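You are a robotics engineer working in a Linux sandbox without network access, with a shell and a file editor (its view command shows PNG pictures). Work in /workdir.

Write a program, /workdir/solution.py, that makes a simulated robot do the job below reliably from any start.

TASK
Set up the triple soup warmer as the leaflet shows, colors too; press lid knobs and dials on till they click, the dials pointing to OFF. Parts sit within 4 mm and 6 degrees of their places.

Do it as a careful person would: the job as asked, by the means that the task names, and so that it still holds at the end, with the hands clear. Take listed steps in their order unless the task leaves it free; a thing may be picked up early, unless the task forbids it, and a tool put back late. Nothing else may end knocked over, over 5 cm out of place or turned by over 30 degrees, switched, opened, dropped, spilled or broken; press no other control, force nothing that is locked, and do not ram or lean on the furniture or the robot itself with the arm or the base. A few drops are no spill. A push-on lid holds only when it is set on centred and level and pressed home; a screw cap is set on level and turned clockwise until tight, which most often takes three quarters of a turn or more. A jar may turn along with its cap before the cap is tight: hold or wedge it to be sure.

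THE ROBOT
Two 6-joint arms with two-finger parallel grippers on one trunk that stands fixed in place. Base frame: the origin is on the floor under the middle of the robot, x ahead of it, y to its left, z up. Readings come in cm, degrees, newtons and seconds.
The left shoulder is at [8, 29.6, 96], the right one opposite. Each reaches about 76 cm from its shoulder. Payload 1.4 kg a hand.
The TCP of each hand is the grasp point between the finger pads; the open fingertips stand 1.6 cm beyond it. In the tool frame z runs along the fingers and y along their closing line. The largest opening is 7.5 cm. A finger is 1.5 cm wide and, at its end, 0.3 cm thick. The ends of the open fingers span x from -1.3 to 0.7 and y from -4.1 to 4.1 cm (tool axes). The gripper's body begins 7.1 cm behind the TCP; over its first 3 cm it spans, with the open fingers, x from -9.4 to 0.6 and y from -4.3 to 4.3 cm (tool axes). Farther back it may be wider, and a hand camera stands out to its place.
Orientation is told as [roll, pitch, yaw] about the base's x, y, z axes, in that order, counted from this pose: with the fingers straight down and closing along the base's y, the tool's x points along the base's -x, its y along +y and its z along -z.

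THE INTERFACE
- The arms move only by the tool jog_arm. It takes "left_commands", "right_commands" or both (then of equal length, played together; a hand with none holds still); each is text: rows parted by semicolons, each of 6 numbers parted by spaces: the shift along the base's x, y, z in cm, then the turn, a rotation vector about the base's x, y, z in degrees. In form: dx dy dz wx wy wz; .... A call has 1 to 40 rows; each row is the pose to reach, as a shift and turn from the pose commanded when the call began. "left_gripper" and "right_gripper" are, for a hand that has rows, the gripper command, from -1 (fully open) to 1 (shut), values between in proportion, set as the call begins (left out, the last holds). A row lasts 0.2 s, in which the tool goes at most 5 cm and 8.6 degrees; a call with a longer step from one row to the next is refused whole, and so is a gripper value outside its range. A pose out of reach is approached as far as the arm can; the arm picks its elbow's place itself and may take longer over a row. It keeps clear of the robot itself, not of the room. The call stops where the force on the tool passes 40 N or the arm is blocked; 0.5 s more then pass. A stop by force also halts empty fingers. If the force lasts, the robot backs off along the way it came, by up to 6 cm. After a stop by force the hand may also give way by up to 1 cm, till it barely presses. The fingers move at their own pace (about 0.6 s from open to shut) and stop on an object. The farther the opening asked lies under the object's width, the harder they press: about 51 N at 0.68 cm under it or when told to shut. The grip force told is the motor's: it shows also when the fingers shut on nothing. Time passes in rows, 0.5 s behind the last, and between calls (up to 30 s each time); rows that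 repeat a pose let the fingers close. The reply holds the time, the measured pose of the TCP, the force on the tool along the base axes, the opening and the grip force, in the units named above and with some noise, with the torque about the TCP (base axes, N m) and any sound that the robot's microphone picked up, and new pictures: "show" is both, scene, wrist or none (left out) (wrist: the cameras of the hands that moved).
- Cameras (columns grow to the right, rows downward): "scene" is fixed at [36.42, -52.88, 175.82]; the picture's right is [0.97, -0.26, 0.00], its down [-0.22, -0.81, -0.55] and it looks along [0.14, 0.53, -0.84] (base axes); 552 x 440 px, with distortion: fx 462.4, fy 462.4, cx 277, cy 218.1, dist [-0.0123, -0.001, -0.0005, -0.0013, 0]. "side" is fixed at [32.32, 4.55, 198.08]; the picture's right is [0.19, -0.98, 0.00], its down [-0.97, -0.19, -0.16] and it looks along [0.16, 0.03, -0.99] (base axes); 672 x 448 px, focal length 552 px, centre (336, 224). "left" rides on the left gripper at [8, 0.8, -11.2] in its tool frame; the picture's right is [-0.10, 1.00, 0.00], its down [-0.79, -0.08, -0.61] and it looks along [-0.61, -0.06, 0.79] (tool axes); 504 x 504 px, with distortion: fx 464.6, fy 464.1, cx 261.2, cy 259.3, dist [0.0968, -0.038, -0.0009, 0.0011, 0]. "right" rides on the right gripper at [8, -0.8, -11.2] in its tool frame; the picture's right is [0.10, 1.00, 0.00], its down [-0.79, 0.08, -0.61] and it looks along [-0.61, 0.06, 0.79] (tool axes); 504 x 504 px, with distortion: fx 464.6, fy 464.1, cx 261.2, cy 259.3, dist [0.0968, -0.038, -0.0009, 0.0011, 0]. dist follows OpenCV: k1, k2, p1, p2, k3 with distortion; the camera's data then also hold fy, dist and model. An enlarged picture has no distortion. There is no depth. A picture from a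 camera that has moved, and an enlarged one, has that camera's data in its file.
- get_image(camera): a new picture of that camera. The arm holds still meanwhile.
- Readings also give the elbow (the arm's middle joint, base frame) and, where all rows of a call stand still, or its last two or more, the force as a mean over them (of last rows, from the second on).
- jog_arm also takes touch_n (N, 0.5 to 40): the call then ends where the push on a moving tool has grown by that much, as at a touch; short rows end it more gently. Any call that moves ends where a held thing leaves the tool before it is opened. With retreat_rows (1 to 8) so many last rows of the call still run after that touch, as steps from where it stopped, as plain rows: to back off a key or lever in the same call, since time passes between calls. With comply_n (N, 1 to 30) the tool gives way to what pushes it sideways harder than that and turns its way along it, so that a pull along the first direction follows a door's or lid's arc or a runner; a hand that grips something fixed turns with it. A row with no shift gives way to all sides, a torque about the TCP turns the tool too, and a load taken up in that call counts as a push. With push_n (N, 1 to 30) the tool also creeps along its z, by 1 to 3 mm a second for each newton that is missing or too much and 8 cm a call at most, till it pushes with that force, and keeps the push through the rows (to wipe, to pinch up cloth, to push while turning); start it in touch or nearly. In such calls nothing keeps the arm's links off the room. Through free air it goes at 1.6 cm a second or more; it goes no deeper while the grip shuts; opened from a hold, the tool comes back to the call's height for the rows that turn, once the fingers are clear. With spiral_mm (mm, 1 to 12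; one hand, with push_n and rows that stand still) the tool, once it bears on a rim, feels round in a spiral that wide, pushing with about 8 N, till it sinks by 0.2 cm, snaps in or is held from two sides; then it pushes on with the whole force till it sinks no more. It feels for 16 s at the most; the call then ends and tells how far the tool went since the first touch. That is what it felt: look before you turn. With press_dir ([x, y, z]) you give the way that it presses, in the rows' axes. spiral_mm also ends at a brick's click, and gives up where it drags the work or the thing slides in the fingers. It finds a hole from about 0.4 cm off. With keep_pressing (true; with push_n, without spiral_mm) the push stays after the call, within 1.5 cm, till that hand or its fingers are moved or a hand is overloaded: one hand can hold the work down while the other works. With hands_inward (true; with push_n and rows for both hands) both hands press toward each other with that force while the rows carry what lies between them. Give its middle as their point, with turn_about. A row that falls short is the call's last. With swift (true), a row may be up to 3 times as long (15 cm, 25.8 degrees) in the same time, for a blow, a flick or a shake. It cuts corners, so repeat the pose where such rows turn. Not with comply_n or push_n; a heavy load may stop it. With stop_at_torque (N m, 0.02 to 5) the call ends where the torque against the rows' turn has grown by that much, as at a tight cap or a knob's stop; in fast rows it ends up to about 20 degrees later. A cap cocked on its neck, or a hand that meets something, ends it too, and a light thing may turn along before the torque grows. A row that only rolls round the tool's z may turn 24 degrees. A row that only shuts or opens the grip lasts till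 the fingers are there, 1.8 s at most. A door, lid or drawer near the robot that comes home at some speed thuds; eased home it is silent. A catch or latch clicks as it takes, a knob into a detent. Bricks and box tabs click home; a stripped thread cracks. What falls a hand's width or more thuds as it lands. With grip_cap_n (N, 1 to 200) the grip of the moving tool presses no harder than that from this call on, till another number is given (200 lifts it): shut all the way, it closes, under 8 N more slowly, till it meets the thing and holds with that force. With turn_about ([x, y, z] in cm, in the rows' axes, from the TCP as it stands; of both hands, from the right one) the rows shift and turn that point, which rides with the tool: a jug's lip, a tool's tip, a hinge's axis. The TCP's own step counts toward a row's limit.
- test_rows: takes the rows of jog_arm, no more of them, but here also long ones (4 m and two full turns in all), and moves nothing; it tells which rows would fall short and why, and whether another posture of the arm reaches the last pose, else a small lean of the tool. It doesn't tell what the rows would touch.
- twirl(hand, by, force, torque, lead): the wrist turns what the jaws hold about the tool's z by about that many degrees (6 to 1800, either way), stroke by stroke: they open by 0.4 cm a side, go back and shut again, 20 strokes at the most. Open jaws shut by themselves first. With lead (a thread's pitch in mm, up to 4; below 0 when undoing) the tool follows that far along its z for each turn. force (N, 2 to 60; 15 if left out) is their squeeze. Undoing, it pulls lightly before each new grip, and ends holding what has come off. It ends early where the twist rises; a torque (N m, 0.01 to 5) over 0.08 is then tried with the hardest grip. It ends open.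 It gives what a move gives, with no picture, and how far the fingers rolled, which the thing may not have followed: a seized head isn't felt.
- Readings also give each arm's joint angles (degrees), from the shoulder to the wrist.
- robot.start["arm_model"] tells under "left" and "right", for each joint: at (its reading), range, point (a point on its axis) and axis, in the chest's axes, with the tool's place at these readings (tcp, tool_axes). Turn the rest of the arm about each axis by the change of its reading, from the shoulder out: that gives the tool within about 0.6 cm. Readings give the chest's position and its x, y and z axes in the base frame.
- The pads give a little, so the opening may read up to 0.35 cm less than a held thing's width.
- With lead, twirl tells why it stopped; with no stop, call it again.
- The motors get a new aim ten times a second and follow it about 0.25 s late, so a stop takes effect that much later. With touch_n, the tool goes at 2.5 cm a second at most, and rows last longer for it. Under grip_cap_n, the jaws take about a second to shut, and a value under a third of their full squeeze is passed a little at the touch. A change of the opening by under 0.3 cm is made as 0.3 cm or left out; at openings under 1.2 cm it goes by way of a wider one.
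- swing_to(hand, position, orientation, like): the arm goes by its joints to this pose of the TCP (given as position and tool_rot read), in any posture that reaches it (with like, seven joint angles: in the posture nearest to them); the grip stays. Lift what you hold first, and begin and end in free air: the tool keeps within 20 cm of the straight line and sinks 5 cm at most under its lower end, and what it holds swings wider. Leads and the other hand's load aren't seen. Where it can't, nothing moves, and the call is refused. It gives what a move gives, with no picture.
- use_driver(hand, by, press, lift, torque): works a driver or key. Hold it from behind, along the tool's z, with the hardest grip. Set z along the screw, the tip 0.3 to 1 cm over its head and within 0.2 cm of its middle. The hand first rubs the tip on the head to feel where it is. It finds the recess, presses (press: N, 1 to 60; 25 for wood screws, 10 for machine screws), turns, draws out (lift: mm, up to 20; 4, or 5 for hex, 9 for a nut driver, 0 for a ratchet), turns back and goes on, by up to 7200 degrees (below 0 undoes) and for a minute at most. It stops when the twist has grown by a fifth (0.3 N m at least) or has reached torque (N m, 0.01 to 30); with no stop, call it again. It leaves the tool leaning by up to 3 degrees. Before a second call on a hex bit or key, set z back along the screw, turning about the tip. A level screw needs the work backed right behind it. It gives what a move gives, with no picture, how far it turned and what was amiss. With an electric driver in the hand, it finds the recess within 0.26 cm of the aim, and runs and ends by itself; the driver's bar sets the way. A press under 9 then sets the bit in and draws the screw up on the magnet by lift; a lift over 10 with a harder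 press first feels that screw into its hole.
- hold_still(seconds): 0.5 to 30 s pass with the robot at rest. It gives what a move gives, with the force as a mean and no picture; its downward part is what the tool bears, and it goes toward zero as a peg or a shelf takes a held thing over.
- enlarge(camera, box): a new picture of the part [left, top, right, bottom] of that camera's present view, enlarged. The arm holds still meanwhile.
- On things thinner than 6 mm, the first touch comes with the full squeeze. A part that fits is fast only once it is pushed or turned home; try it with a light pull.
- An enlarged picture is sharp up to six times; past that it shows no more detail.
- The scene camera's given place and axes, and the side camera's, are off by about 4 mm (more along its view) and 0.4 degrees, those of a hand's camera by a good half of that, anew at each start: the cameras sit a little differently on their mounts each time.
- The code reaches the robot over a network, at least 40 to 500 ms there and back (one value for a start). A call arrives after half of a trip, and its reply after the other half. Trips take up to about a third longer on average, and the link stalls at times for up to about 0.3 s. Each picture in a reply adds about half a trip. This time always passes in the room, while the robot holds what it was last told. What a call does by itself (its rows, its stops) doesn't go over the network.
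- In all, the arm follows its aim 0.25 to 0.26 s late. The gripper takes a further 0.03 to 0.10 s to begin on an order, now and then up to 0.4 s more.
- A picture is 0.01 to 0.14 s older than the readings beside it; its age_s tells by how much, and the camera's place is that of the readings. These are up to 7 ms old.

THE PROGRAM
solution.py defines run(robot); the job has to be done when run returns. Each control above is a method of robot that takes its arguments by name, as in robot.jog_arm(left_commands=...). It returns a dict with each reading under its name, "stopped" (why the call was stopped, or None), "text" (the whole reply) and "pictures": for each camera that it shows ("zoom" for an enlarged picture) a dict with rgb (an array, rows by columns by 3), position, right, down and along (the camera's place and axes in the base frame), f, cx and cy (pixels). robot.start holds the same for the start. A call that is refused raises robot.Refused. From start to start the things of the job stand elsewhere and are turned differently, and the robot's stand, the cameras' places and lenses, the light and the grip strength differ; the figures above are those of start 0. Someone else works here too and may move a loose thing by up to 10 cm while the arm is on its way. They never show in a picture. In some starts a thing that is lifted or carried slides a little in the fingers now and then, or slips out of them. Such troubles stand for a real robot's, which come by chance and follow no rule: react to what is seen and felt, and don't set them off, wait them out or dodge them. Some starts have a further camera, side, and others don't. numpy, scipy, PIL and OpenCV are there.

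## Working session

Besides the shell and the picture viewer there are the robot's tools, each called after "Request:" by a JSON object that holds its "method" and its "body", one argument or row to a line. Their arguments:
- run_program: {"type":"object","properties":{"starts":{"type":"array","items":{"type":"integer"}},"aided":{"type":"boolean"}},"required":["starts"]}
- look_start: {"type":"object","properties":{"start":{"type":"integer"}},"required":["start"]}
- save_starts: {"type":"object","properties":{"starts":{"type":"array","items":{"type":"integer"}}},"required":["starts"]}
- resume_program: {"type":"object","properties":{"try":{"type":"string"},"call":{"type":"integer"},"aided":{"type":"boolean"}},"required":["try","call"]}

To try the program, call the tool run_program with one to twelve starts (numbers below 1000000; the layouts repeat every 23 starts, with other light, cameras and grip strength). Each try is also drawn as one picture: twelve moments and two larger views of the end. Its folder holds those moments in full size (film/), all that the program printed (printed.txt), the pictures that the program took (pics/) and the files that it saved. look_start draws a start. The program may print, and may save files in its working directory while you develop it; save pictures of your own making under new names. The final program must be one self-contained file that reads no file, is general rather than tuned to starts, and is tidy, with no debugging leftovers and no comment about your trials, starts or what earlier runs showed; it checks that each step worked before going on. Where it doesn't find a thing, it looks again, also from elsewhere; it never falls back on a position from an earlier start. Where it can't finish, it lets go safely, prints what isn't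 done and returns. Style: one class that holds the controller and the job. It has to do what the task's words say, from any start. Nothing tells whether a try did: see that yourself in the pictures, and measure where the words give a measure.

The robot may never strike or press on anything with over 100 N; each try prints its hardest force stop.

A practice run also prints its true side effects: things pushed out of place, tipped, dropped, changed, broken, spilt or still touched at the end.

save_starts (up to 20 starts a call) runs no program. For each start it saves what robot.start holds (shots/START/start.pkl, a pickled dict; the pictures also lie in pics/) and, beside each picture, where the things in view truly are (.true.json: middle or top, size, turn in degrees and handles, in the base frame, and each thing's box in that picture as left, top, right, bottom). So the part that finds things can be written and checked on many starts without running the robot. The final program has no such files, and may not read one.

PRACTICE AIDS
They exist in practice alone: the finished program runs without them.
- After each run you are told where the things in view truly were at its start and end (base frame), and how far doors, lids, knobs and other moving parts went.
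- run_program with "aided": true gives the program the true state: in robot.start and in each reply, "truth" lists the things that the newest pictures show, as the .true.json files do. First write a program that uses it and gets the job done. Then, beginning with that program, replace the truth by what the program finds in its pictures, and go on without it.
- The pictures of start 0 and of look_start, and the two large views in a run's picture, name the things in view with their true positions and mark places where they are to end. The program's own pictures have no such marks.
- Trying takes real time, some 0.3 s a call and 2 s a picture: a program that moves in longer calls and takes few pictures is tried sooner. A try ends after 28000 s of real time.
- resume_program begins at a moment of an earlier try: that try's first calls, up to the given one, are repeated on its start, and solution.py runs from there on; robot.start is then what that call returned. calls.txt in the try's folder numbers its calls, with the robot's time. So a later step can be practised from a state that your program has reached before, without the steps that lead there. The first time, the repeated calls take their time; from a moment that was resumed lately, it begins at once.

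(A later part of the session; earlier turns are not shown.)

```bash
cd /workdir && sed -n 251,470p src/f_job.py; cat dev/devrun.py dev/mk.sh dev/t_plan.py dev/plan2.sh dev/ed.py
```

```text
        self.move_straight(arm, hand(0.25))
        check(2)
        if self.steer(arm, hand(0), PAD, 1.15 * rule.play) > 0.4:
            raise RuntimeError(f"the fingers didn't come round the {part.name}")
        self.set_grip(arm, 0)
        if not -0.55 < arm.gap - rule.width < 0.35:
            self.set_grip(arm, rule.opening)
            self.loosen(part, self.jump_of(part))
            raise RuntimeError(f"the grip on the {part.name} failed")
        self.take_up(arm, part, move.grasp)
        self.rise(arm, move.source[2] + 2)
        self.check_load(arm, arm.hand, 0.2)

    def take_up(self, arm, part, grasp):
        """From now on the part rides in the hand, centred between the pads."""
        self.loosen(part, [0.08, 0.08, 0.03, 0.7, 0.7, 1.5])
        self.hang(part, arm.hand)
        arm.load = part
        across, middle = part.pose[1, :3], carry(grasp, PAD)
        self.loosen(part, 0.15 ** 2 * np.outer(*[np.r_[across, 0, 0, 0]] * 2))
        row = across @ lever(middle)[:3] @ self.drift_from(part, arm.hand)
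        self.observe(row[None], [-carry(part.pose, middle)[1]], [0.08])

    def check_load(self, arm, against, accuracy):
        """Measures the held part, which may have slid a little, against another frame."""
        self.loosen(arm.load, self.jump_of(arm.load) * 0.06 ** 2)
        if not self.measure(arm, arm.load, against, accuracy):
            self.loosen(arm.load, self.jump_of(arm.load))
            if not self.measure(arm, arm.load, against, accuracy):
                raise RuntimeError(f"I can't make out the {arm.load.name} in the hand")

    def place(self, arm, target, drop, press=False):
        """Carries the held part over its place, lines it up, and sets it in or presses it home."""
        part, rule, (parent, pose, depth) = arm.load, HANDLING[arm.load.kind], target

        def hand(height):
            goal = at(z=height) @ levelled(self.world(parent) @ pose)
            return self.within_reach(arm, goal @ inverse(part.pose), goal[:3, 3])

        self.travel(arm, hand(depth + 2.2))
        self.check_load(arm, parent, 0.08)
        if press and rule.symmetry and not part.pointer_seen:
            raise RuntimeError(f"I can't see where the {part.name} points")
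        chances, drop = np.exp(-(MISSES ** 2).sum(1) / (2 * 0.22 ** 2)), 0.3 if press else drop
        for attempt in range(10):
            shift = at(*MISSES[np.argmax(CATCHES @ chances)] * (attempt > 0))
            self.move_straight(arm, shift @ hand(depth + 0.8))
            self.check_load(arm, parent, rule.play * (0.5 if depth else 2))
            self.steer(arm, shift @ hand(depth + 0.45), part.pose[:3, 3], rule.play if depth else 0.25, 5)
            stages = [depth - 0.6, drop] if depth - 0.6 > drop + 0.4 else [drop]
            if all(self.lower(arm, shift @ hand(height)) for height in stages):
                if not press or self.press(arm, shift @ hand(0)):
                    return self.let_go(arm, parent, pose)
            miss = self.offset(arm, hand(0))[:2]
            chances *= 1 - 0.85 * np.exp(-((MISSES - miss) ** 2).sum(1) / (2 * 0.16 ** 2))
        raise RuntimeError(f"the {part.name} doesn't go in")

    def offset(self, arm, pose):
        """Where the held part's foot is, from where it would be with the hand at this pose."""
        return self.world(arm.load)[:3, 3] - carry(pose, arm.load.pose[:3, 3])

    def lower(self, arm, pose):
        """Lowers the held part; where it catches, leans on it and then stirs it. Returns whether it got there."""
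        self.move_straight(arm, pose, 0.3, free=False)
        spiral = [turn([0, 0, 45 * i]) @ (stir, 0, -4) for i, stir in enumerate(np.linspace(0.8, 2.4, 20))]
        for forces in ([-4 * UP], spiral + [-4 * UP]):
            if self.offset(arm, pose)[2] > 0.3:
                self.push(arm, pose, forces)
        offset = self.offset(arm, pose)
        return offset[2] <= 0.3 and np.linalg.norm(offset[:2]) < 0.55

    def press(self, arm, pose):
        """Pushes down harder and harder. Returns whether it snapped."""
        before = self.snaps
        for force in (11, 14, 18, 24, 30):
            if self.snaps == before:
                self.push(arm, pose, [-force * UP] * 2)
        self.push(arm, pose, [-1 * UP])
        return self.snaps > before

    def let_go(self, arm, parent, pose):
        part, rule = arm.load, HANDLING[arm.load.kind]
        self.set_grip(arm, rule.opening)
        now = self.relative(part, parent)
        arm.load = None
        self.reset(part, parent, at(*pose[:3, 3], heading(now)), [0.25, 0.25, 0.25, 2, 2, 4])
        self.rise(arm, min(part.shape.cloud[:, 2].max() - rule.tips, 2.5) + 1.5)
        part.lost = not self.measure(arm, part, parent, 0.09)

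    def sits_in(self, part, seat):
        """Whether a part is in a seat, well within the tolerance."""
        rule, error = HANDLING[part.kind], inverse(seat.pose) @ self.relative(part, seat.parent)
        turned = abs(wrap(heading(error), rule.symmetry)) if rule.symmetry else 0
        return not part.lost and np.linalg.norm(error[:3, 3]) < 0.38 and lean(error) < 5 and turned < 5

    def set_down(self, arm):
        """Lowers the held part onto whatever lies below it, and lets go."""
        part = arm.load
        cloud = carry(self.world(part), part.shape.cloud)
        below = heights(self.solids_of(t for t in self.present() if t is not part), cloud[:, :2], TABLE)
        self.move_straight(arm, at(z=(below - cloud[:, 2]).max()) @ self.world(arm.hand), 0.4, free=False)
        self.set_grip(arm, HANDLING[part.kind].opening)
        self.hang(part, None)
        arm.load, part.lost = None, True

    def recover(self, move):
        """After a mishap: puts back what the hand still holds, and gets it clear."""
        arm = move.arm
        for step in (lambda: self.rise(arm, 3),
                     lambda: arm.load and self.place(arm, move.source, 0.1),
                     lambda: arm.load and (self.set_down(arm), self.rise(arm, 4))):
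            self.attempt(step)

    # ------------------------------------------------------------ the job

    def attempt(self, action, *arguments):
        """Runs a step and returns whether it went through."""
        try:
            action(*arguments)
        except (RuntimeError, self.robot.Refused) as mishap:
            print(mishap)
            return False
        return True

    def name_colours(self, parts):
        """Of three parts the reddest is red, the greenest green and the other cream."""
        for part in parts:
            if not part.tints:
                self.look(None, [part], 3)
        if not all(part.tints for part in parts):
            raise RuntimeError(f"I couldn't see the colour of each {parts[0].kind}")
        for colour, part in zip(("green", "cream", "red"), sorted(parts, key=lambda p: np.median(p.tints))):
            part.colour, part.name = colour, f"{colour} {part.kind}"

    def next_pair(self, parts, seats):
        """Shares the seats out among the parts, and returns the pair that is easiest now."""
        costs = np.full((len(parts), len(seats)), 1e4)
        for i, part in enumerate(parts):
            for j, seat in enumerate(seats):
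                if part.kind not in COLOURED or part.colour == seat.colour:
                    costs[i, j] = min(self.plan(part, self.place_of(part), seat.place, self.arms).cost, 30)
        i, j = min(zip(*linear_sum_assignment(costs)), key=lambda pair: costs[pair] + 10 * parts[pair[0]].tries)
        return parts[i], seats[j]

    def carry_out(self, part, seat, move):
        self.pick(part, move)
        self.place(move.arm, move.target, move.drop, move.final and HANDLING[part.kind].press)
        if move.final and (self.sits_in(part, seat) or HANDLING[part.kind].press):
            part.lost, part.seat, seat.part = False, seat, part
        if not part.lost and (part.seat or not move.final):
            self.rest_on(part, move.target[1])

    def advance(self, parts, seats):
        """One move toward filling these seats, or the search for a part that has gone astray."""
        part = next((part for part in parts if part.lost), None)
        if part:
            part.tries += 1 if self.attempt(self.search, part) else MOST_TRIES // 2
            return
        if parts[0].kind in COLOURED:
            self.name_colours([thing for thing in self.things if thing.kind == parts[0].kind])
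        part, seat = self.next_pair(parts, seats)
        part.tries += 1
        move = self.next_move(part, seat)
        if not self.attempt(self.carry_out, part, seat, move):
            self.recover(move)
        elif not move.final:
            part.tries -= 0.9

    def do_step(self, kind):
        """One step of the leaflet."""
        if not any(seat.kind == kind for seat in self.seats):
            below = [seat.part for seat in self.seats if seat.kind == STACKED_ON.get(kind)] or [self.boards["warmer"]] * 3
            self.seats += [Record(kind=kind, parent=parent, pose=at(*spot), colour=colour, part=None,
                                  place=(parent, at(*spot), HANDLING[kind].entry))
                           for parent, spot, colour in zip(below, LEAFLET[kind], COLOURS)]
        for _ in range(3 * MOST_TRIES):
            seats = [s for s in self.seats if s.kind == kind and s.parent and not s.part]
            parts = [p for p in self.things if p.kind == kind and not p.seat and p.tries < MOST_TRIES]
            if seats and parts:
                self.attempt(self.advance, parts, seats)

    def review(self):
        """With the hands clear, looks at every part again and takes those that have left their seats off the list."""
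        for y in BAYS:
            seats = [s for s in self.seats if s.part and abs(self.relative(s.part, self.boards["warmer"])[1, 3] - y) < 6.9]
            views = self.views_of(carry(self.world(self.boards["warmer"]), (-1, y, 8)), 13)
            results = [self.study(view, [seat.part for seat in seats]) for view in views]
            for seat, seen in zip(seats, zip(*results)):
                part = seat.part
                part.lost = not any(seen) and sum(result is not None for result in seen) > 1
                if not self.sits_in(part, seat):
                    print(f"the {part.name} is off its place")
                    part.seat, seat.part, part.tries = None, None, MOST_TRIES * HANDLING[part.kind].press

    def run(self):
        if self.attempt(self.survey):
            for _ in range(2):
                for kind in LEAFLET:
                    self.do_step(kind)
                self.attempt(self.review)
                if all(seat.part for seat in self.seats):
                    break
        self.attempt(self.park, *self.arms)
        undone = [f"the {side} {kind}" for kind, spots in LEAFLET.items() for side, colour, _ in zip(SIDES, COLOURS, spots)
                  if not any(seat.kind == kind and seat.colour == colour and seat.part for seat in self.seats)]
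        print("Not done: " + ", ".join(undone) if undone else "The warmer is set up.")


def run(robot):
    SoupWarmerJob(robot).run()
"""Dev wrapper: logs, overlays, checkpoints."""
import sys,os,pickle,time,json,traceback,glob
sys.path.insert(0,'/workdir/dev')
import job
from dbg import *
class Rob:
    def __init__(s,r,n=0): s.r=r;s.start=r.start;s.n=n;s.Refused=r.Refused;s.t=r.start.get('t',0);s.real=0
    def __getattr__(s,k):
        def f(**kw):
            t0=time.time();s.n+=1;rep=getattr(s.r,k)(**kw);s.real+=time.time()-t0;s.t=rep.get('t',s.t);s.last=rep
            for l in rep['text'].split('\n'):
                if not l.startswith(('left','right','t:','chest','stops so')) and k=='jog_arm' and l.strip(): print('    TEXT',s.n,l[:200])
            return rep
        return f
def ps(T): return '[%.2f %.2f %.2f | %.1f %.1f %.1f]'%(*T[:3,3],*turn_vector(T[:3,:3]))
class Dev(SoupWarmerJob):
    stop=None;keep=False
    def __init__(s,robot): os.makedirs('o',exist_ok=True);s.moves=[];s.cur=None;super().__init__(Rob(robot))
    def log(s,*a): print('%d t%.0f'%(s.robot.n,s.robot.t),*a,flush=True)
    def take_view(s,camera,around=None,size=11):
        s.flush();v=super().take_view(camera,around,size);v.pic=s.robot.last['pictures'][camera.name if around is None else 'zoom'];v.rgb=v.pic['rgb'];v.n=s.robot.n;v.notes=[];s.cur=v;return v
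    def flush(s):
        v=s.cur;s.cur=None
        if v is None: return
        v.blockers=s.blockers(v.camera);a=[a for a in s.arms if a.camera is v.camera]
        cv2.imwrite('o/%03d.jpg'%v.n,overlay(s,v,s.present()+(a[0].fingers if a else []),1.5),[1,88])
        if 'warmer' in s.boards:
            W=s.boards['warmer'];arm=a[0] if a else next((x for x in s.arms if x.load),s.arms[0])
            pickle.dump(dict(n=v.n,cam=v.camera.name,pic={k:x for k,x in v.pic.items() if k!='rgb'},eye=s.relative(v.camera,W),hand=s.relative(arm.hand,W),gap=arm.gap,q=1,held=arm.load and arm.load.kind,
                things=[(t.name,t.kind,s.relative(t,W)) for t in s.present()]),open('o/%03d.pkl'%v.n,'wb'))
    def note(s,view,thing,fit):
        if fit: view.notes.append('%s%.0f'%(thing.kind[:2],fit.quality*100)+('' if fit.good else '!'))
        return super().note(view,thing,fit)
    def study(s,view,focus=()):
        r=super().study(view,focus);x=''
        if focus:
            f=focus[-1];o=focus[0] if len(focus)>1 else f.parent
            x='| %s %s sd%s'%(f.name,ps(s.relative(f,o)),s.doubt(f,o)[:3].round(2))+(' inhand '+ps(f.pose) if any(a.load is f for a in s.arms) else '')
        s.log('  see',view.camera.name,' '.join(view.notes),x);return r
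    def send(s,arm,aims,*a,**o):
        s.flush();q0,a0=arm.q,arm.aim
        try: return super().send(arm,aims,*a,**o)
        finally: s.moves.append(dict(n=s.robot.n,side=arm.side,q0=q0,a0=a0,aims=np.array(aims),q=arm.q,sag=s.holding_lead(arm,arm.q),load=arm.load and arm.load.kind,F=arm.force,who=sys._getframe(2).f_code.co_name))
    def steer(s,arm,pose,point,tol,tries=4):
        n=s.robot.n;e=lambda:between(s.world(arm.hand)@at(*point),pose@at(*point));e0=e();r=super().steer(arm,pose,point,tol,tries);s.log('  steer',s.robot.n-n,e0,'->',e());return r
    def push(s,arm,pose,forces):
        r=super().push(arm,pose,forces);s.log('  push',np.array(forces[0]),len(forces),'F',arm.force,'off',s.offset(arm,pose) if arm.load else between(pose,s.world(arm.hand)));return r
    def lower(s,arm,pose):
        s.log('  lower from',s.offset(arm,pose));r=super().lower(arm,pose);s.log('  lower',r,'off',between(pose@arm.load.pose,s.world(arm.load)),'F',arm.force);return r
    def set_grip(s,arm,gap): super().set_grip(arm,gap);s.log('  grip',gap,'->',arm.gap)
    def pick(s,part,m):
        G=steadied(s.world(part))@m.grasp;P=levelled(s.world(m.target[0])@m.target[1])@m.grasp
        az=lambda T:np.degrees(np.arctan2(-T[0,1],T[1,1]))
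        s.log('PICK',part.name,ps(s.world(part)),m.arm.name,'cost %.1f tilt %.0f az %.0f->%.0f drop %.1f'%(m.cost,np.degrees(np.arccos(-G[2,2])),az(G),az(P),m.drop),'to',P[:3,3],'final' if m.final else 'RELAY')
        return super().pick(part,m)
    def locate(s,part,views,centre):
        r=super().locate(part,views,centre);s.log('LOCATE',part.name,r,centre,len(views),ps(s.world(part)));return r
    def attempt(s,*a):
        r=super().attempt(*a)
        if not r: s.log('MISHAP in',a[0].__name__)
        return r
    def sits_in(s,part,seat):
        r=super().sits_in(part,seat);s.log('SEATED' if r else 'NOT SEATED',part.name,ps(inverse(seat.pose)@s.relative(part,seat.parent)));return r
    def find_board(s,view,group,beside):
        super().find_board(view,group,beside);s.log('board',group[0].name,not group[0].lost,ps(group[0].pose),' '.join(view.notes));view.notes=[]
    def advance(s,parts,seats):
        s.flush();r=s.robot;s.robot=None;pickle.dump((r.n,s.__dict__),open('ck_%d.pkl'%r.n,'wb'));s.robot=r
        s.log('CHECKPOINT',parts[0].kind,'real %.0f cpu %.0f'%(r.real,time.process_time()),time.strftime('%H:%M:%S'))
        if Dev.stop==parts[0].kind: raise SystemError('stop')
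        return super().advance(parts,seats)
def main(robot,resume=None,stop=None):
    Dev.stop=stop
    if resume:
        n,d=pickle.load(open(glob.glob('/workdir/runs/'+resume)[0],'rb'));J=Dev.__new__(Dev);J.__dict__.update(d);J.robot=Rob(robot,n);os.makedirs('o',exist_ok=True);J.survey=lambda:None
        J.survey=None;del J.survey;Dev.survey=lambda s:None
        for t in J.things: t.shape=SHAPES[t.kind]
        for s in J.seats: s.pose=at(*LEAFLET[s.kind][COLOURS.index(s.colour)]);s.place=(s.parent,s.pose,HANDLING[s.kind].entry)
    else: J=Dev(robot);Dev.survey=SoupWarmerJob.survey
    try: J.run()
    except Exception: traceback.print_exc(file=sys.stdout)
    J.flush();pickle.dump(J.moves,open('moves.pkl','wb'))
    J.log('END real %.0f cpu %.0f'%(J.robot.real,time.process_time()),'joint offsets',[a.flange.learnt for a in J.arms])
    if 'warmer' in J.boards: print('warmer',ps(J.boards['warmer'].pose))
#!/bin/bash
# usage: mk.sh "resume='009*/ck_20.pkl',stop='marker'"
cd /workdir && python3 dev/build.py && cat > solution.py <<F
import sys
sys.path.insert(0,'/workdir/dev')
import devrun
def run(robot): devrun.main(robot,$1)
F
python3 -c "import sys;sys.path.insert(0,'dev');import devrun"
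"""Kinematic dry run of the whole plan on the saved layouts."""
import sys,pickle,json,time,glob;sys.path.insert(0,'/workdir/dev')

from dbg import *
def truth(st):
    T={}
    for f in sorted(glob.glob(f'/workdir/shots/{st}/pics/*.true.json')):
        for t in json.load(open(f))['things']: T[t['name'],tuple(t['centre'])]=t
    return list(T.values())
class Sim(SoupWarmerJob):
    rows=0;quiet=False
    def send(s,arm,aims,may_stop=False,**o):
        s.rows+=len(aims);arm.aim=aims[-1];s.set_read(arm,forward(arm.side,s.goal if s.goal is not None else arm.q));s.goal=None
        g=o.get(arm.name+'_gripper')
        if g is not None:
            arm.gap=(1-g)*3.75 if g<1 else s.width
            for f,side in zip(arm.fingers,(1,-1)): f.pose=at(y=side*arm.gap/2)
    def glide(s,arm,legs,*a,**o):
        s.goal=np.atleast_2d(legs[-1])[-1] if len(legs) else arm.q;super().glide(arm,legs,*a,**o);arm.slack=np.zeros(6)
    def look(s,*a,**k): return [True]
    def press(s,*a): return True
    def review(s): pass
    def name_colours(s,p): pass
    def pick(s,part,m):
        s.width=HANDLING[part.kind].width;G=steadied(s.world(part))@m.grasp;az=lambda T:np.degrees(np.arctan2(-T[0,1],T[1,1]));P=s.world(m.target[0])@m.target[1]@m.grasp
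        s.out.append('%s%s%s%.0f/%.0f'%(part.kind[:2],'' if m.final else '*',m.arm.name[0].upper(),np.degrees(np.arccos(-G[2,2])),m.cost)+('' if m.drop<.25 else 'd%.1f'%m.drop));super().pick(part,m)
    def survey(s): s.park(*s.arms)
def make(st,cls=Sim,seed=0):
    d=pickle.load(open(f'/workdir/shots/{st}/start.pkl','rb'));J=cls(Record(start=d,Refused=KeyError));J.goal=None;J.out=[];T=truth(st);rng=np.random.default_rng(st+100*seed)
    for a in J.arms: a.flange.learnt=rng.normal(size=6)*[.3,.5,.8,2.5,1,3]+[0,1,0,0,0,0];J.set_read(a,a.read)
    J.cov*=0
    get=lambda w:[t for t in T if w in t['name']]
    P=lambda t,z:at(*t['centre'][:2],z,t['yaw']+90)
    for name,(kind,beside,parts) in BOARDS.items():
        if name=='warmer': pose=P(get('warmer')[0],74)@at(.32)
        elif name=='crock tray': pose=P(get('cup')[0],74)@at(7.2,6.8)
        elif name=='rack':
            m=get('marker');pose=at(*np.mean([t['centre'][:2] for t in m],0),74,m[0]['yaw']+90)@at(0,10.5)
        else:
            m=get('crock lid');pose=at(*np.mean([t['centre'][:2] for t in m],0),74,m[0]['yaw']+90)@at(-2.4,6.8/3)
        b=J.add_thing(name,kind,None,pose);b.lost=False;J.boards[name]=b
        for k,x,y in parts:
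            p=J.add_thing(k,k,b,at(x,y,TRAY,rng.uniform(-70,70) if k=='dial' else 0));p.lost=False;p.home=b,p.pose;p.pointer_seen=True
            if k in COLOURED:
                t=min([t for t in get(k) if 'lid' not in t['name']],key=lambda t:np.linalg.norm(t['centre'][:2]-J.world(p)[:2,3]));n=t['name']
                p.colour='cream' if 'cream' in n or 'potato' in n else 'red' if 'red' in n or 'chili' in n else 'green'
    return J
if __name__=='__main__':
    for st in eval(sys.argv[1]):
        t0=time.time()
        try: J=make(st,seed=int(sys.argv[2]) if len(sys.argv)>2 else 0)
        except Exception as e: print(st,'setup',repr(e));continue
        J.run();print(st,' '.join(J.out),'rows',J.rows,'%.0fs'%(time.time()-t0),flush=True)
#!/bin/bash
cd /workdir;python3 dev/build.py;export OMP_NUM_THREADS=1 OPENBLAS_NUM_THREADS=1
timeout 570 python3 dev/t_plan.py "$1[0::2]" $2 > /tmp/p0.txt 2>&1 & timeout 570 python3 dev/t_plan.py "$1[1::2]" $2 > /tmp/p1.txt 2>&1; wait
cat /tmp/p0.txt /tmp/p1.txt | grep -v "is set up" | uniq -c | cut -c5-260
def sub(f,a,b):
    f='/workdir/'+f;s=open(f).read(); assert s.count(a)==1,(f,a,s.count(a)); open(f,'w').write(s.replace(a,b))
def cut(f,a,b,new):
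    """replace from start marker a up to (not including) marker b (None: end)"""
    f='/workdir/'+f;s=open(f).read(); assert s.count(a)==1,(f,a,s.count(a));i=s.index(a);j=len(s) if b is None else s.index(b,i+1);open(f,'w').write(s[:i]+new+s[j:])
A,K,H,D,M,F=('src/'+n for n in('a_geometry.py','b_kit.py','c_helpers.py','d_estimate.py','e_motion.py','f_job.py'))
```

```bash
cd /workdir && grep -n "" runs/020_start2/printed.txt | sed -n '/ck_177\|CHECKPOINT rest/,$p' | cut -c1-210 | tail -130; nproc; free -g
```

```text
160:177 t312 CHECKPOINT rest real 495 cpu 50 09:48:04
161:177 t312 PICK rest [46.34 22.29 74.83 | -0.1 0.3 -1.1] left cost 1.5 tilt 53 az -1->1 drop 0.1 to [71.51 31.82 85.88] final
162:179 t318   see left wa79 re40! ma68 di61 di60 ma74 re47 | rest [-0.00 3.53 0.83 | -0.1 0.3 -0.0] sd[0.02 0.02 0.01]
163:179 t318   steer 0 [ 0.08 -0.14 -0.03  0.02 -0.14 -0.  ] -> [ 0.08 -0.14 -0.03  0.02 -0.14 -0.  ]
164:181 t321   see left re49 wa63 ra60 ma88 di64 di75 re26! | rest [-0.00 3.53 0.83 | -0.1 0.3 -0.0] sd[0.02 0.02 0.01]
165:182 t321   see right ra48 wa79 re47 ma86 ma93 di97 re57 | rest [-0.01 3.53 0.83 | -0.1 0.3 -0.1] sd[0.02 0.02 0.01]
166:183 t325   steer 1 [ 0.14 -0.08 -0.13  0.21 -0.23 -0.22] -> [ 0.07 -0.   -0.05  0.35 -0.12 -0.1 ]
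167:184 t326   grip 0 -> 4.16
168:186 t328   see left wa83 re46 di51 di73 ma81 ma75 re53 | rest [5.47 0.16 4.38 | 1.4 -126.8 0.5] sd[0.11 0.05 0.06] inhand [5.47 0.16 4.38 | 1.4 -126.8 0.5]
169:188 t336   see left re55 | rest [7.48 13.16 9.73 | 0.1 -0.3 0.2] sd[0.18 0.16 0.16] inhand [5.47 0.16 4.38 | 1.2 -126.9 0.7]
170:189 t336   see right cr69 ma92 wa96 re59 | rest [7.47 13.17 9.55 | 0.4 -0.1 0.2] sd[0.09 0.12 0.04] inhand [5.48 0.17 4.37 | 1.3 -126.8 0.7]
171:190 t336   see scene cr71 wa95 re71 | rest [7.42 13.10 9.56 | 0.4 -0.1 0.2] sd[0.04 0.05 0.04] inhand [5.48 0.17 4.37 | 1.3 -126.8 0.8]
172:192 t339   see left re56 | rest [7.46 13.25 8.76 | 0.1 -0.6 -0.2] sd[0.09 0.08 0.07] inhand [5.48 0.17 4.37 | 1.2 -126.9 0.8]
173:193 t339   see right cr68 ma96 wa98 re64 | rest [7.45 13.26 8.72 | 0.2 -0.4 -0.2] sd[0.06 0.07 0.03] inhand [5.49 0.17 4.37 | 1.2 -126.8 0.8]
174:194 t339   see scene cr68 wa97 re69 | rest [7.45 13.25 8.72 | 0.2 -0.5 -0.2] sd[0.04 0.04 0.03] inhand [5.49 0.17 4.37 | 1.2 -126.8 0.8]
175:195 t342   steer 1 [-0.28  0.24 -1.1  -0.2   0.46  0.17] -> [-0.03  0.07  0.27 -0.53 -0.65 -0.06]
176:195 t342   lower from [ 0.03 -0.07  0.78]
177:197 t345   push [-0. -0. -4.] 1 F [1.5 0.  4.2] off [ 0.35 -0.25  0.43]
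178:198 t350   push [ 0.8  0.  -4. ] 21 F [0.9 0.5 4.9] off [ 0.42 -0.08  0.45]
179:198 t350   lower False off [ 0.42 -0.08  0.45  0.28 -0.66  0.3 ] F [0.9 0.5 4.9]
180:200 t351   see left re58 | rest [7.31 13.48 7.76 | 0.3 0.2 0.2] sd[0.1  0.09 0.09] inhand [5.48 0.17 4.37 | 1.1 -126.9 0.8]
181:201 t351   see right cr69 ma92 wa99 re69 | rest [7.32 13.47 7.69 | 0.4 0.3 0.2] sd[0.06 0.08 0.04] inhand [5.49 0.17 4.36 | 1.1 -126.8 0.8]
182:202 t351   see scene cr80 ma93 wa93 re67 | rest [7.30 13.45 7.70 | 0.3 0.3 0.2] sd[0.04 0.04 0.03] inhand [5.49 0.17 4.36 | 1.1 -126.8 0.8]
183:203 t354   steer 1 [-0.13  0.05 -0.08 -0.32 -0.27 -0.22] -> [-0.02  0.07 -0.01 -0.26 -0.41 -0.23]
184:203 t354   lower from [ 0.02 -0.07  1.06]
185:205 t357   push [-0. -0. -4.] 1 F [-0.9 -0.3  3.2] off [ 0.22 -0.08  0.43]
186:206 t363   push [ 0.8  0.  -4. ] 21 F [-3.3  0.6  3.2] off [ 0.25 -0.08  0.42]
187:206 t363   lower False off [ 0.25 -0.08  0.42  0.1  -0.47  0.06] F [-3.3  0.6  3.2]
188:208 t364   see left re58 | rest [7.18 13.40 7.61 | 0.0 0.3 0.0] sd[0.1  0.09 0.09] inhand [5.48 0.16 4.37 | 1.1 -126.9 0.8]
189:209 t364   see right cr65 ma92 wa96 re67 | rest [7.15 13.41 7.57 | 0.1 0.4 -0.0] sd[0.06 0.08 0.04] inhand [5.49 0.16 4.36 | 1.1 -126.8 0.8]
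190:210 t364   see scene cr79 ma95 wa93 re71 | rest [7.14 13.40 7.57 | 0.0 0.4 -0.0] sd[0.04 0.04 0.03] inhand [5.49 0.16 4.36 | 1.1 -126.8 0.8]
191:212 t368   steer 2 [-0.07  0.1   0.05 -0.03 -0.42  0.02] -> [-0.08 -0.04 -0.06 -0.28 -0.3  -0.23]
192:212 t368   lower from [0.08 0.04 1.11]
193:214 t371   push [-0. -0. -4.] 1 F [-0.7  0.2  4.1] off [-0.   -0.17  0.4 ]
194:215 t377   push [ 0.8  0.  -4. ] 21 F [-1.5  0.7  3. ] off [ 0.11 -0.15  0.39]
195:215 t377   lower False off [ 0.11 -0.15  0.39 -0.31 -0.17  0.14] F [-1.5  0.7  3. ]
196:217 t378   see left re55 | rest [7.27 13.57 8.30 | -0.3 -0.0 -0.1] sd[0.11 0.1  0.1 ] inhand [5.49 0.16 4.36 | 1.0 -126.9 0.8]
197:218 t378   see right cr66 ma96 wa97 re66 | rest [7.28 13.57 8.27 | -0.2 0.0 -0.1] sd[0.07 0.08 0.04] inhand [5.49 0.16 4.36 | 1.0 -126.9 0.8]
198:219 t378   see scene cr67 ma91 wa95 re71 | rest [7.27 13.55 8.27 | -0.2 -0.0 -0.1] sd[0.04 0.04 0.03] inhand [5.49 0.16 4.36 | 1.0 -126.9 0.8]
199:221 t383   steer 2 [-0.15  0.1  -0.65  0.21  0.03  0.15] -> [-0.03 -0.05 -0.17 -0.07 -0.29 -0.07]
200:221 t383   lower from [0.03 0.05 1.22]
201:222 t384   lower True off [ 0.   -0.04  0.21 -0.16  0.15 -0.01] F [ 0.3 -0.4  0.9]
202:222 t384   lower from [ 0.   -0.04  1.68]
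203:224 t387   push [-0. -0. -4.] 1 F [ 1.3 -0.3  0.5] off [-0.11 -0.09  0.03]
204:224 t387   lower True off [-0.11 -0.09  0.03 -0.15  0.25 -0.  ] F [ 1.3 -0.3  0.5]
205:225 t388   grip 6.0 -> 5.95
206:227 t390   see left re56 | rest [7.23 13.55 5.04 | 0.4 0.2 0.4] sd[0.12 0.11 0.1 ]
207:228 t390   see right cr65 ma94 di97 ma93 wa97 re53 | rest [7.17 13.59 5.00 | 0.3 0.1 -0.0] sd[0.07 0.09 0.04]
208:228 t390 SEATED rest [-0.00 0.09 0.00 | 0.3 0.1 -0.0]
209:228 t390 CHECKPOINT rest real 655 cpu 61 09:50:54
210:228 t390 PICK rest [46.67 36.32 74.80 | 0.0 0.2 -1.2] left cost 1.9 tilt 56 az -1->1 drop 0.1 to [71.67 18.31 85.83] final
211:230 t398   see left wa73 re47 re49 cr79 ma33! di49 re39! | rest [0.04 17.58 0.80 | 0.0 0.2 -0.1] sd[0.02 0.03 0.02]
212:231 t398   see right re50 ra69 cu68 cr80 wa79 ma86 re54 | rest [0.04 17.58 0.79 | 0.0 0.1 -0.1] sd[0.02 0.03 0.02]
213:232 t401   steer 1 [0.38 0.14 0.06 0.42 0.02 0.07] -> [ 0.18  0.08 -0.07  0.45  0.95 -0.26]
214:234 t403   see left re41! wa74 re33! cr69 ra61 ma75 re47 | rest [0.20 17.44 0.81 | 0.1 0.1 3.3] sd[0.07 0.04 0.03]
215:236 t407   steer 2 [ 0.68 -0.03 -0.04  0.02  0.08  2.99] -> [ 0.09  0.12 -0.26  0.89  1.21  0.85]
216:237 t408   grip 0 -> 4.18
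217:239 t410   see left wa73 cr85 re38! re50 di61 ma82 re53 | rest [5.84 0.30 4.00 | 2.2 -123.5 1.8] sd[0.11 0.04 0.05] inhand [5.84 0.30 4.00 | 2.2 -123.5 1.8]
218:241 t418   see left re50 | rest [7.14 -0.11 9.28 | -0.2 0.1 -0.3] sd[0.17 0.15 0.15] inhand [5.85 0.31 4.00 | 2.6 -123.6 1.6]
219:242 t418   see right re66 ma96 wa93 re55 | rest [7.06 -0.05 9.21 | 0.1 0.9 -1.5] sd[0.1  0.11 0.04] inhand [5.87 0.32 3.96 | 3.6 -123.0 1.1]
220:243 t418   see scene wa93 re66 | rest [7.07 -0.05 9.21 | 0.0 0.9 -1.5] sd[0.04 0.04 0.04] inhand [5.87 0.32 3.96 | 3.6 -123.0 1.1]
221:245 t421   see left re63 | rest [7.13 0.04 8.25 | -0.2 0.1 -0.1] sd[0.09 0.08 0.07] inhand [5.87 0.32 3.98 | 3.7 -123.1 1.0]
222:246 t421   see right re66 ma92 wa93 re63 | rest [7.12 0.05 8.23 | -0.1 0.3 -0.3] sd[0.06 0.06 0.03] inhand [5.87 0.32 3.97 | 3.8 -123.0 1.0]
223:247 t421   see scene ma100 wa95 re76 | rest [7.13 0.06 8.22 | -0.1 0.2 -0.3] sd[0.04 0.04 0.03] inhand [5.87 0.32 3.97 | 3.8 -123.0 1.0]
224:249 t425   steer 2 [ 0.05 -0.06 -0.6   0.12 -0.22  0.28] -> [ 0.09 -0.01 -0.24  0.28 -0.37  0.22]
225:249 t425   lower from [-0.09  0.01  1.29]
226:250 t427   lower True off [-0.04  0.09  0.23  0.04  0.04  0.12] F [-0.1  0.5  0.8]
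227:250 t427   lower from [-0.04  0.09  1.7 ]
228:251 t429   lower True off [-0.06  0.05  0.13 -0.09  0.16  0.22] F [-0.5 -0.2  2.7]
229:252 t430   grip 6.0 -> 5.99
230:254 t432   see left re46 | rest [7.15 -0.01 5.12 | 0.0 -0.5 2.4] sd[0.13 0.11 0.1 ]
231:255 t432   see right re66 ma87 wa92 re54 | rest [7.14 -0.03 5.03 | 0.2 -0.2 1.2] sd[0.08 0.08 0.04]
232:255 t432 SEATED rest [-0.03 -0.03 0.03 | 0.2 -0.2 1.2]
233:255 t432 CHECKPOINT rest real 728 cpu 67 09:52:13
234:255 t432 PICK rest [46.51 29.31 74.82 | 0.1 0.2 -1.3] left cost 6.4 tilt 65 az -1->1 drop 1.1 to [71.8   4.81 85.67] final
235:257 t439   see left wa70 re50 re87 ma83 ma82 di75 re45 | rest [-0.00 10.56 0.82 | 0.1 0.2 -0.2] sd[0.02 0.02 0.01]
236:258 t442   steer 1 [ 0.4  -0.06 -0.09  0.28  0.18 -0.24] -> [ 0.42  0.01  0.04  0.37  0.07 -0.01]
237:260 t444   see left wa62 ra71 re35! ma75 re66 ma85 re40! | rest [-0.01 10.55 0.82 | 0.1 0.2 -0.2] sd[0.02 0.02 0.01]
238:261 t444   see right ra52 wa79 cr93 di93 ma91 cr77 re66 | rest [-0.01 10.55 0.82 | 0.1 0.2 -0.2] sd[0.02 0.02 0.01]
239:263 t448   steer 2 [ 0.24 -0.03 -0.19 -0.12 -0.1  -0.33] -> [ 0.1   0.   -0.19 -0.19 -0.02 -0.14]
240:264 t449   grip 0 -> 4.14
241:266 t452   see left wa74 re59 re49 ma78 ma80 cr72 re63 | rest [6.12 0.00 3.13 | 0.5 -115.2 -0.8] sd[0.11 0.04 0.05] inhand [6.12 0.00 3.13 | 0.5 -115.2 -0.8]
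242:268 t461   see left re66 | rest [7.37 -13.63 9.25 | -0.2 -1.1 0.1] sd[0.17 0.15 0.15] inhand [6.12 -0.00 3.14 | 0.6 -115.5 -0.9]
243:269 t461   see right re52 wa88 re72 | rest [7.12 -13.43 9.19 | -0.1 -0.5 0.5] sd[0.11 0.1  0.05] inhand [6.13 0.01 3.10 | 0.3 -115.2 -0.7]
244:271 t464   see left re69 | rest [7.53 -13.66 8.74 | -0.4 -0.7 -0.2] sd[0.14 0.12 0.09] inhand [6.14 0.00 3.10 | 0.4 -115.2 -0.7]
245:272 t464   see right re51 wa93 re18! | rest [7.53 -13.66 8.74 | -0.4 -0.7 -0.2] sd[0.14 0.12 0.09] inhand [6.14 0.00 3.10 | 0.4 -115.2 -0.7]
246:the left hand fell short of its goal
247:274 t468 MISHAP in carry_out
248:the left hand fell short of its goal
249:275 t470 MISHAP in <lambda>
250:    TEXT 276 stopped in row 17 (left hand): the arm was blocked; the commanded pose is now the measured one
251:stopped in row 17 (left hand): the arm was blocked; the commanded pose is now the measured one
252:276 t474 MISHAP in <lambda>
253:    TEXT 277 stopped in row 5 (left hand): the arm was blocked; the commanded pose is now the measured one
254:stopped in row 5 (left hand): the arm was blocked; the commanded pose is now the measured one
255:277 t476 MISHAP in <lambda>
256:277 t476 CHECKPOINT rest real 801 cpu 73 09:53:33
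257:Traceback (most recent call last):
258:  File "/workdir/dev/devrun.py", line 79, in main
259:    try: J.run()
260:         ~~~~~^^
261:  File "/workdir/dev/job.py", line 1580, in run
262:    self.do_step(kind)
263:    ~~~~~~~~~~~~^^^^^^
264:  File "/workdir/dev/job.py", line 1561, in do_step
265:    self.attempt(self.advance, parts, seats)
266:    ~~~~~~~~~~~~^^^^^^^^^^^^^^^^^^^^^^^^^^^^
267:  File "/workdir/dev/devrun.py", line 59, in attempt
268:    r=super().attempt(*a)
269:  File "/workdir/dev/job.py", line 1500, in attempt
270:    action(*arguments)
271:    ~~~~~~^^^^^^^^^^^^
272:  File "/workdir/dev/devrun.py", line 70, in advance
273:    return super().advance(parts,seats)
274:           ~~~~~~~~~~~~~~~^^^^^^^^^^^^^
275:  File "/workdir/dev/job.py", line 1542, in advance
276:    part, seat = self.next_pair(parts, seats)
277:                 ~~~~~~~~~~~~~~^^^^^^^^^^^^^^
278:  File "/workdir/dev/job.py", line 1522, in next_pair
279:    costs[i, j] = min(self.plan(part, self.place_of(part), seat.place, self.arms).cost, 30)
280:                                      ~~~~~~~~~~~~~^^^^^^
281:  File "/workdir/dev/job.py", line 1318, in place_of
282:    loose = part.parent is None or part.parent.kind == "tray"
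283:                                   ^^^^^^^^^^^^^^^^
284:AttributeError: 'types.SimpleNamespace' object has no attribute 'kind'
285:277 t476 END real 801 cpu 73 joint offsets [array([ 0.24,  0.95, -0.02, -2.2 , -0.25, -0.83]), array([-0.62,  0.54, -0.03,  1.91, -0.41, -1.05])]
286:warmer [64.79 18.22 73.99 | -0.0 -0.0 0.7]
2
               total        used        free      shared  buff/cache   available
Mem:               3           0           3           0           0           3
Swap:              0           0           0
```

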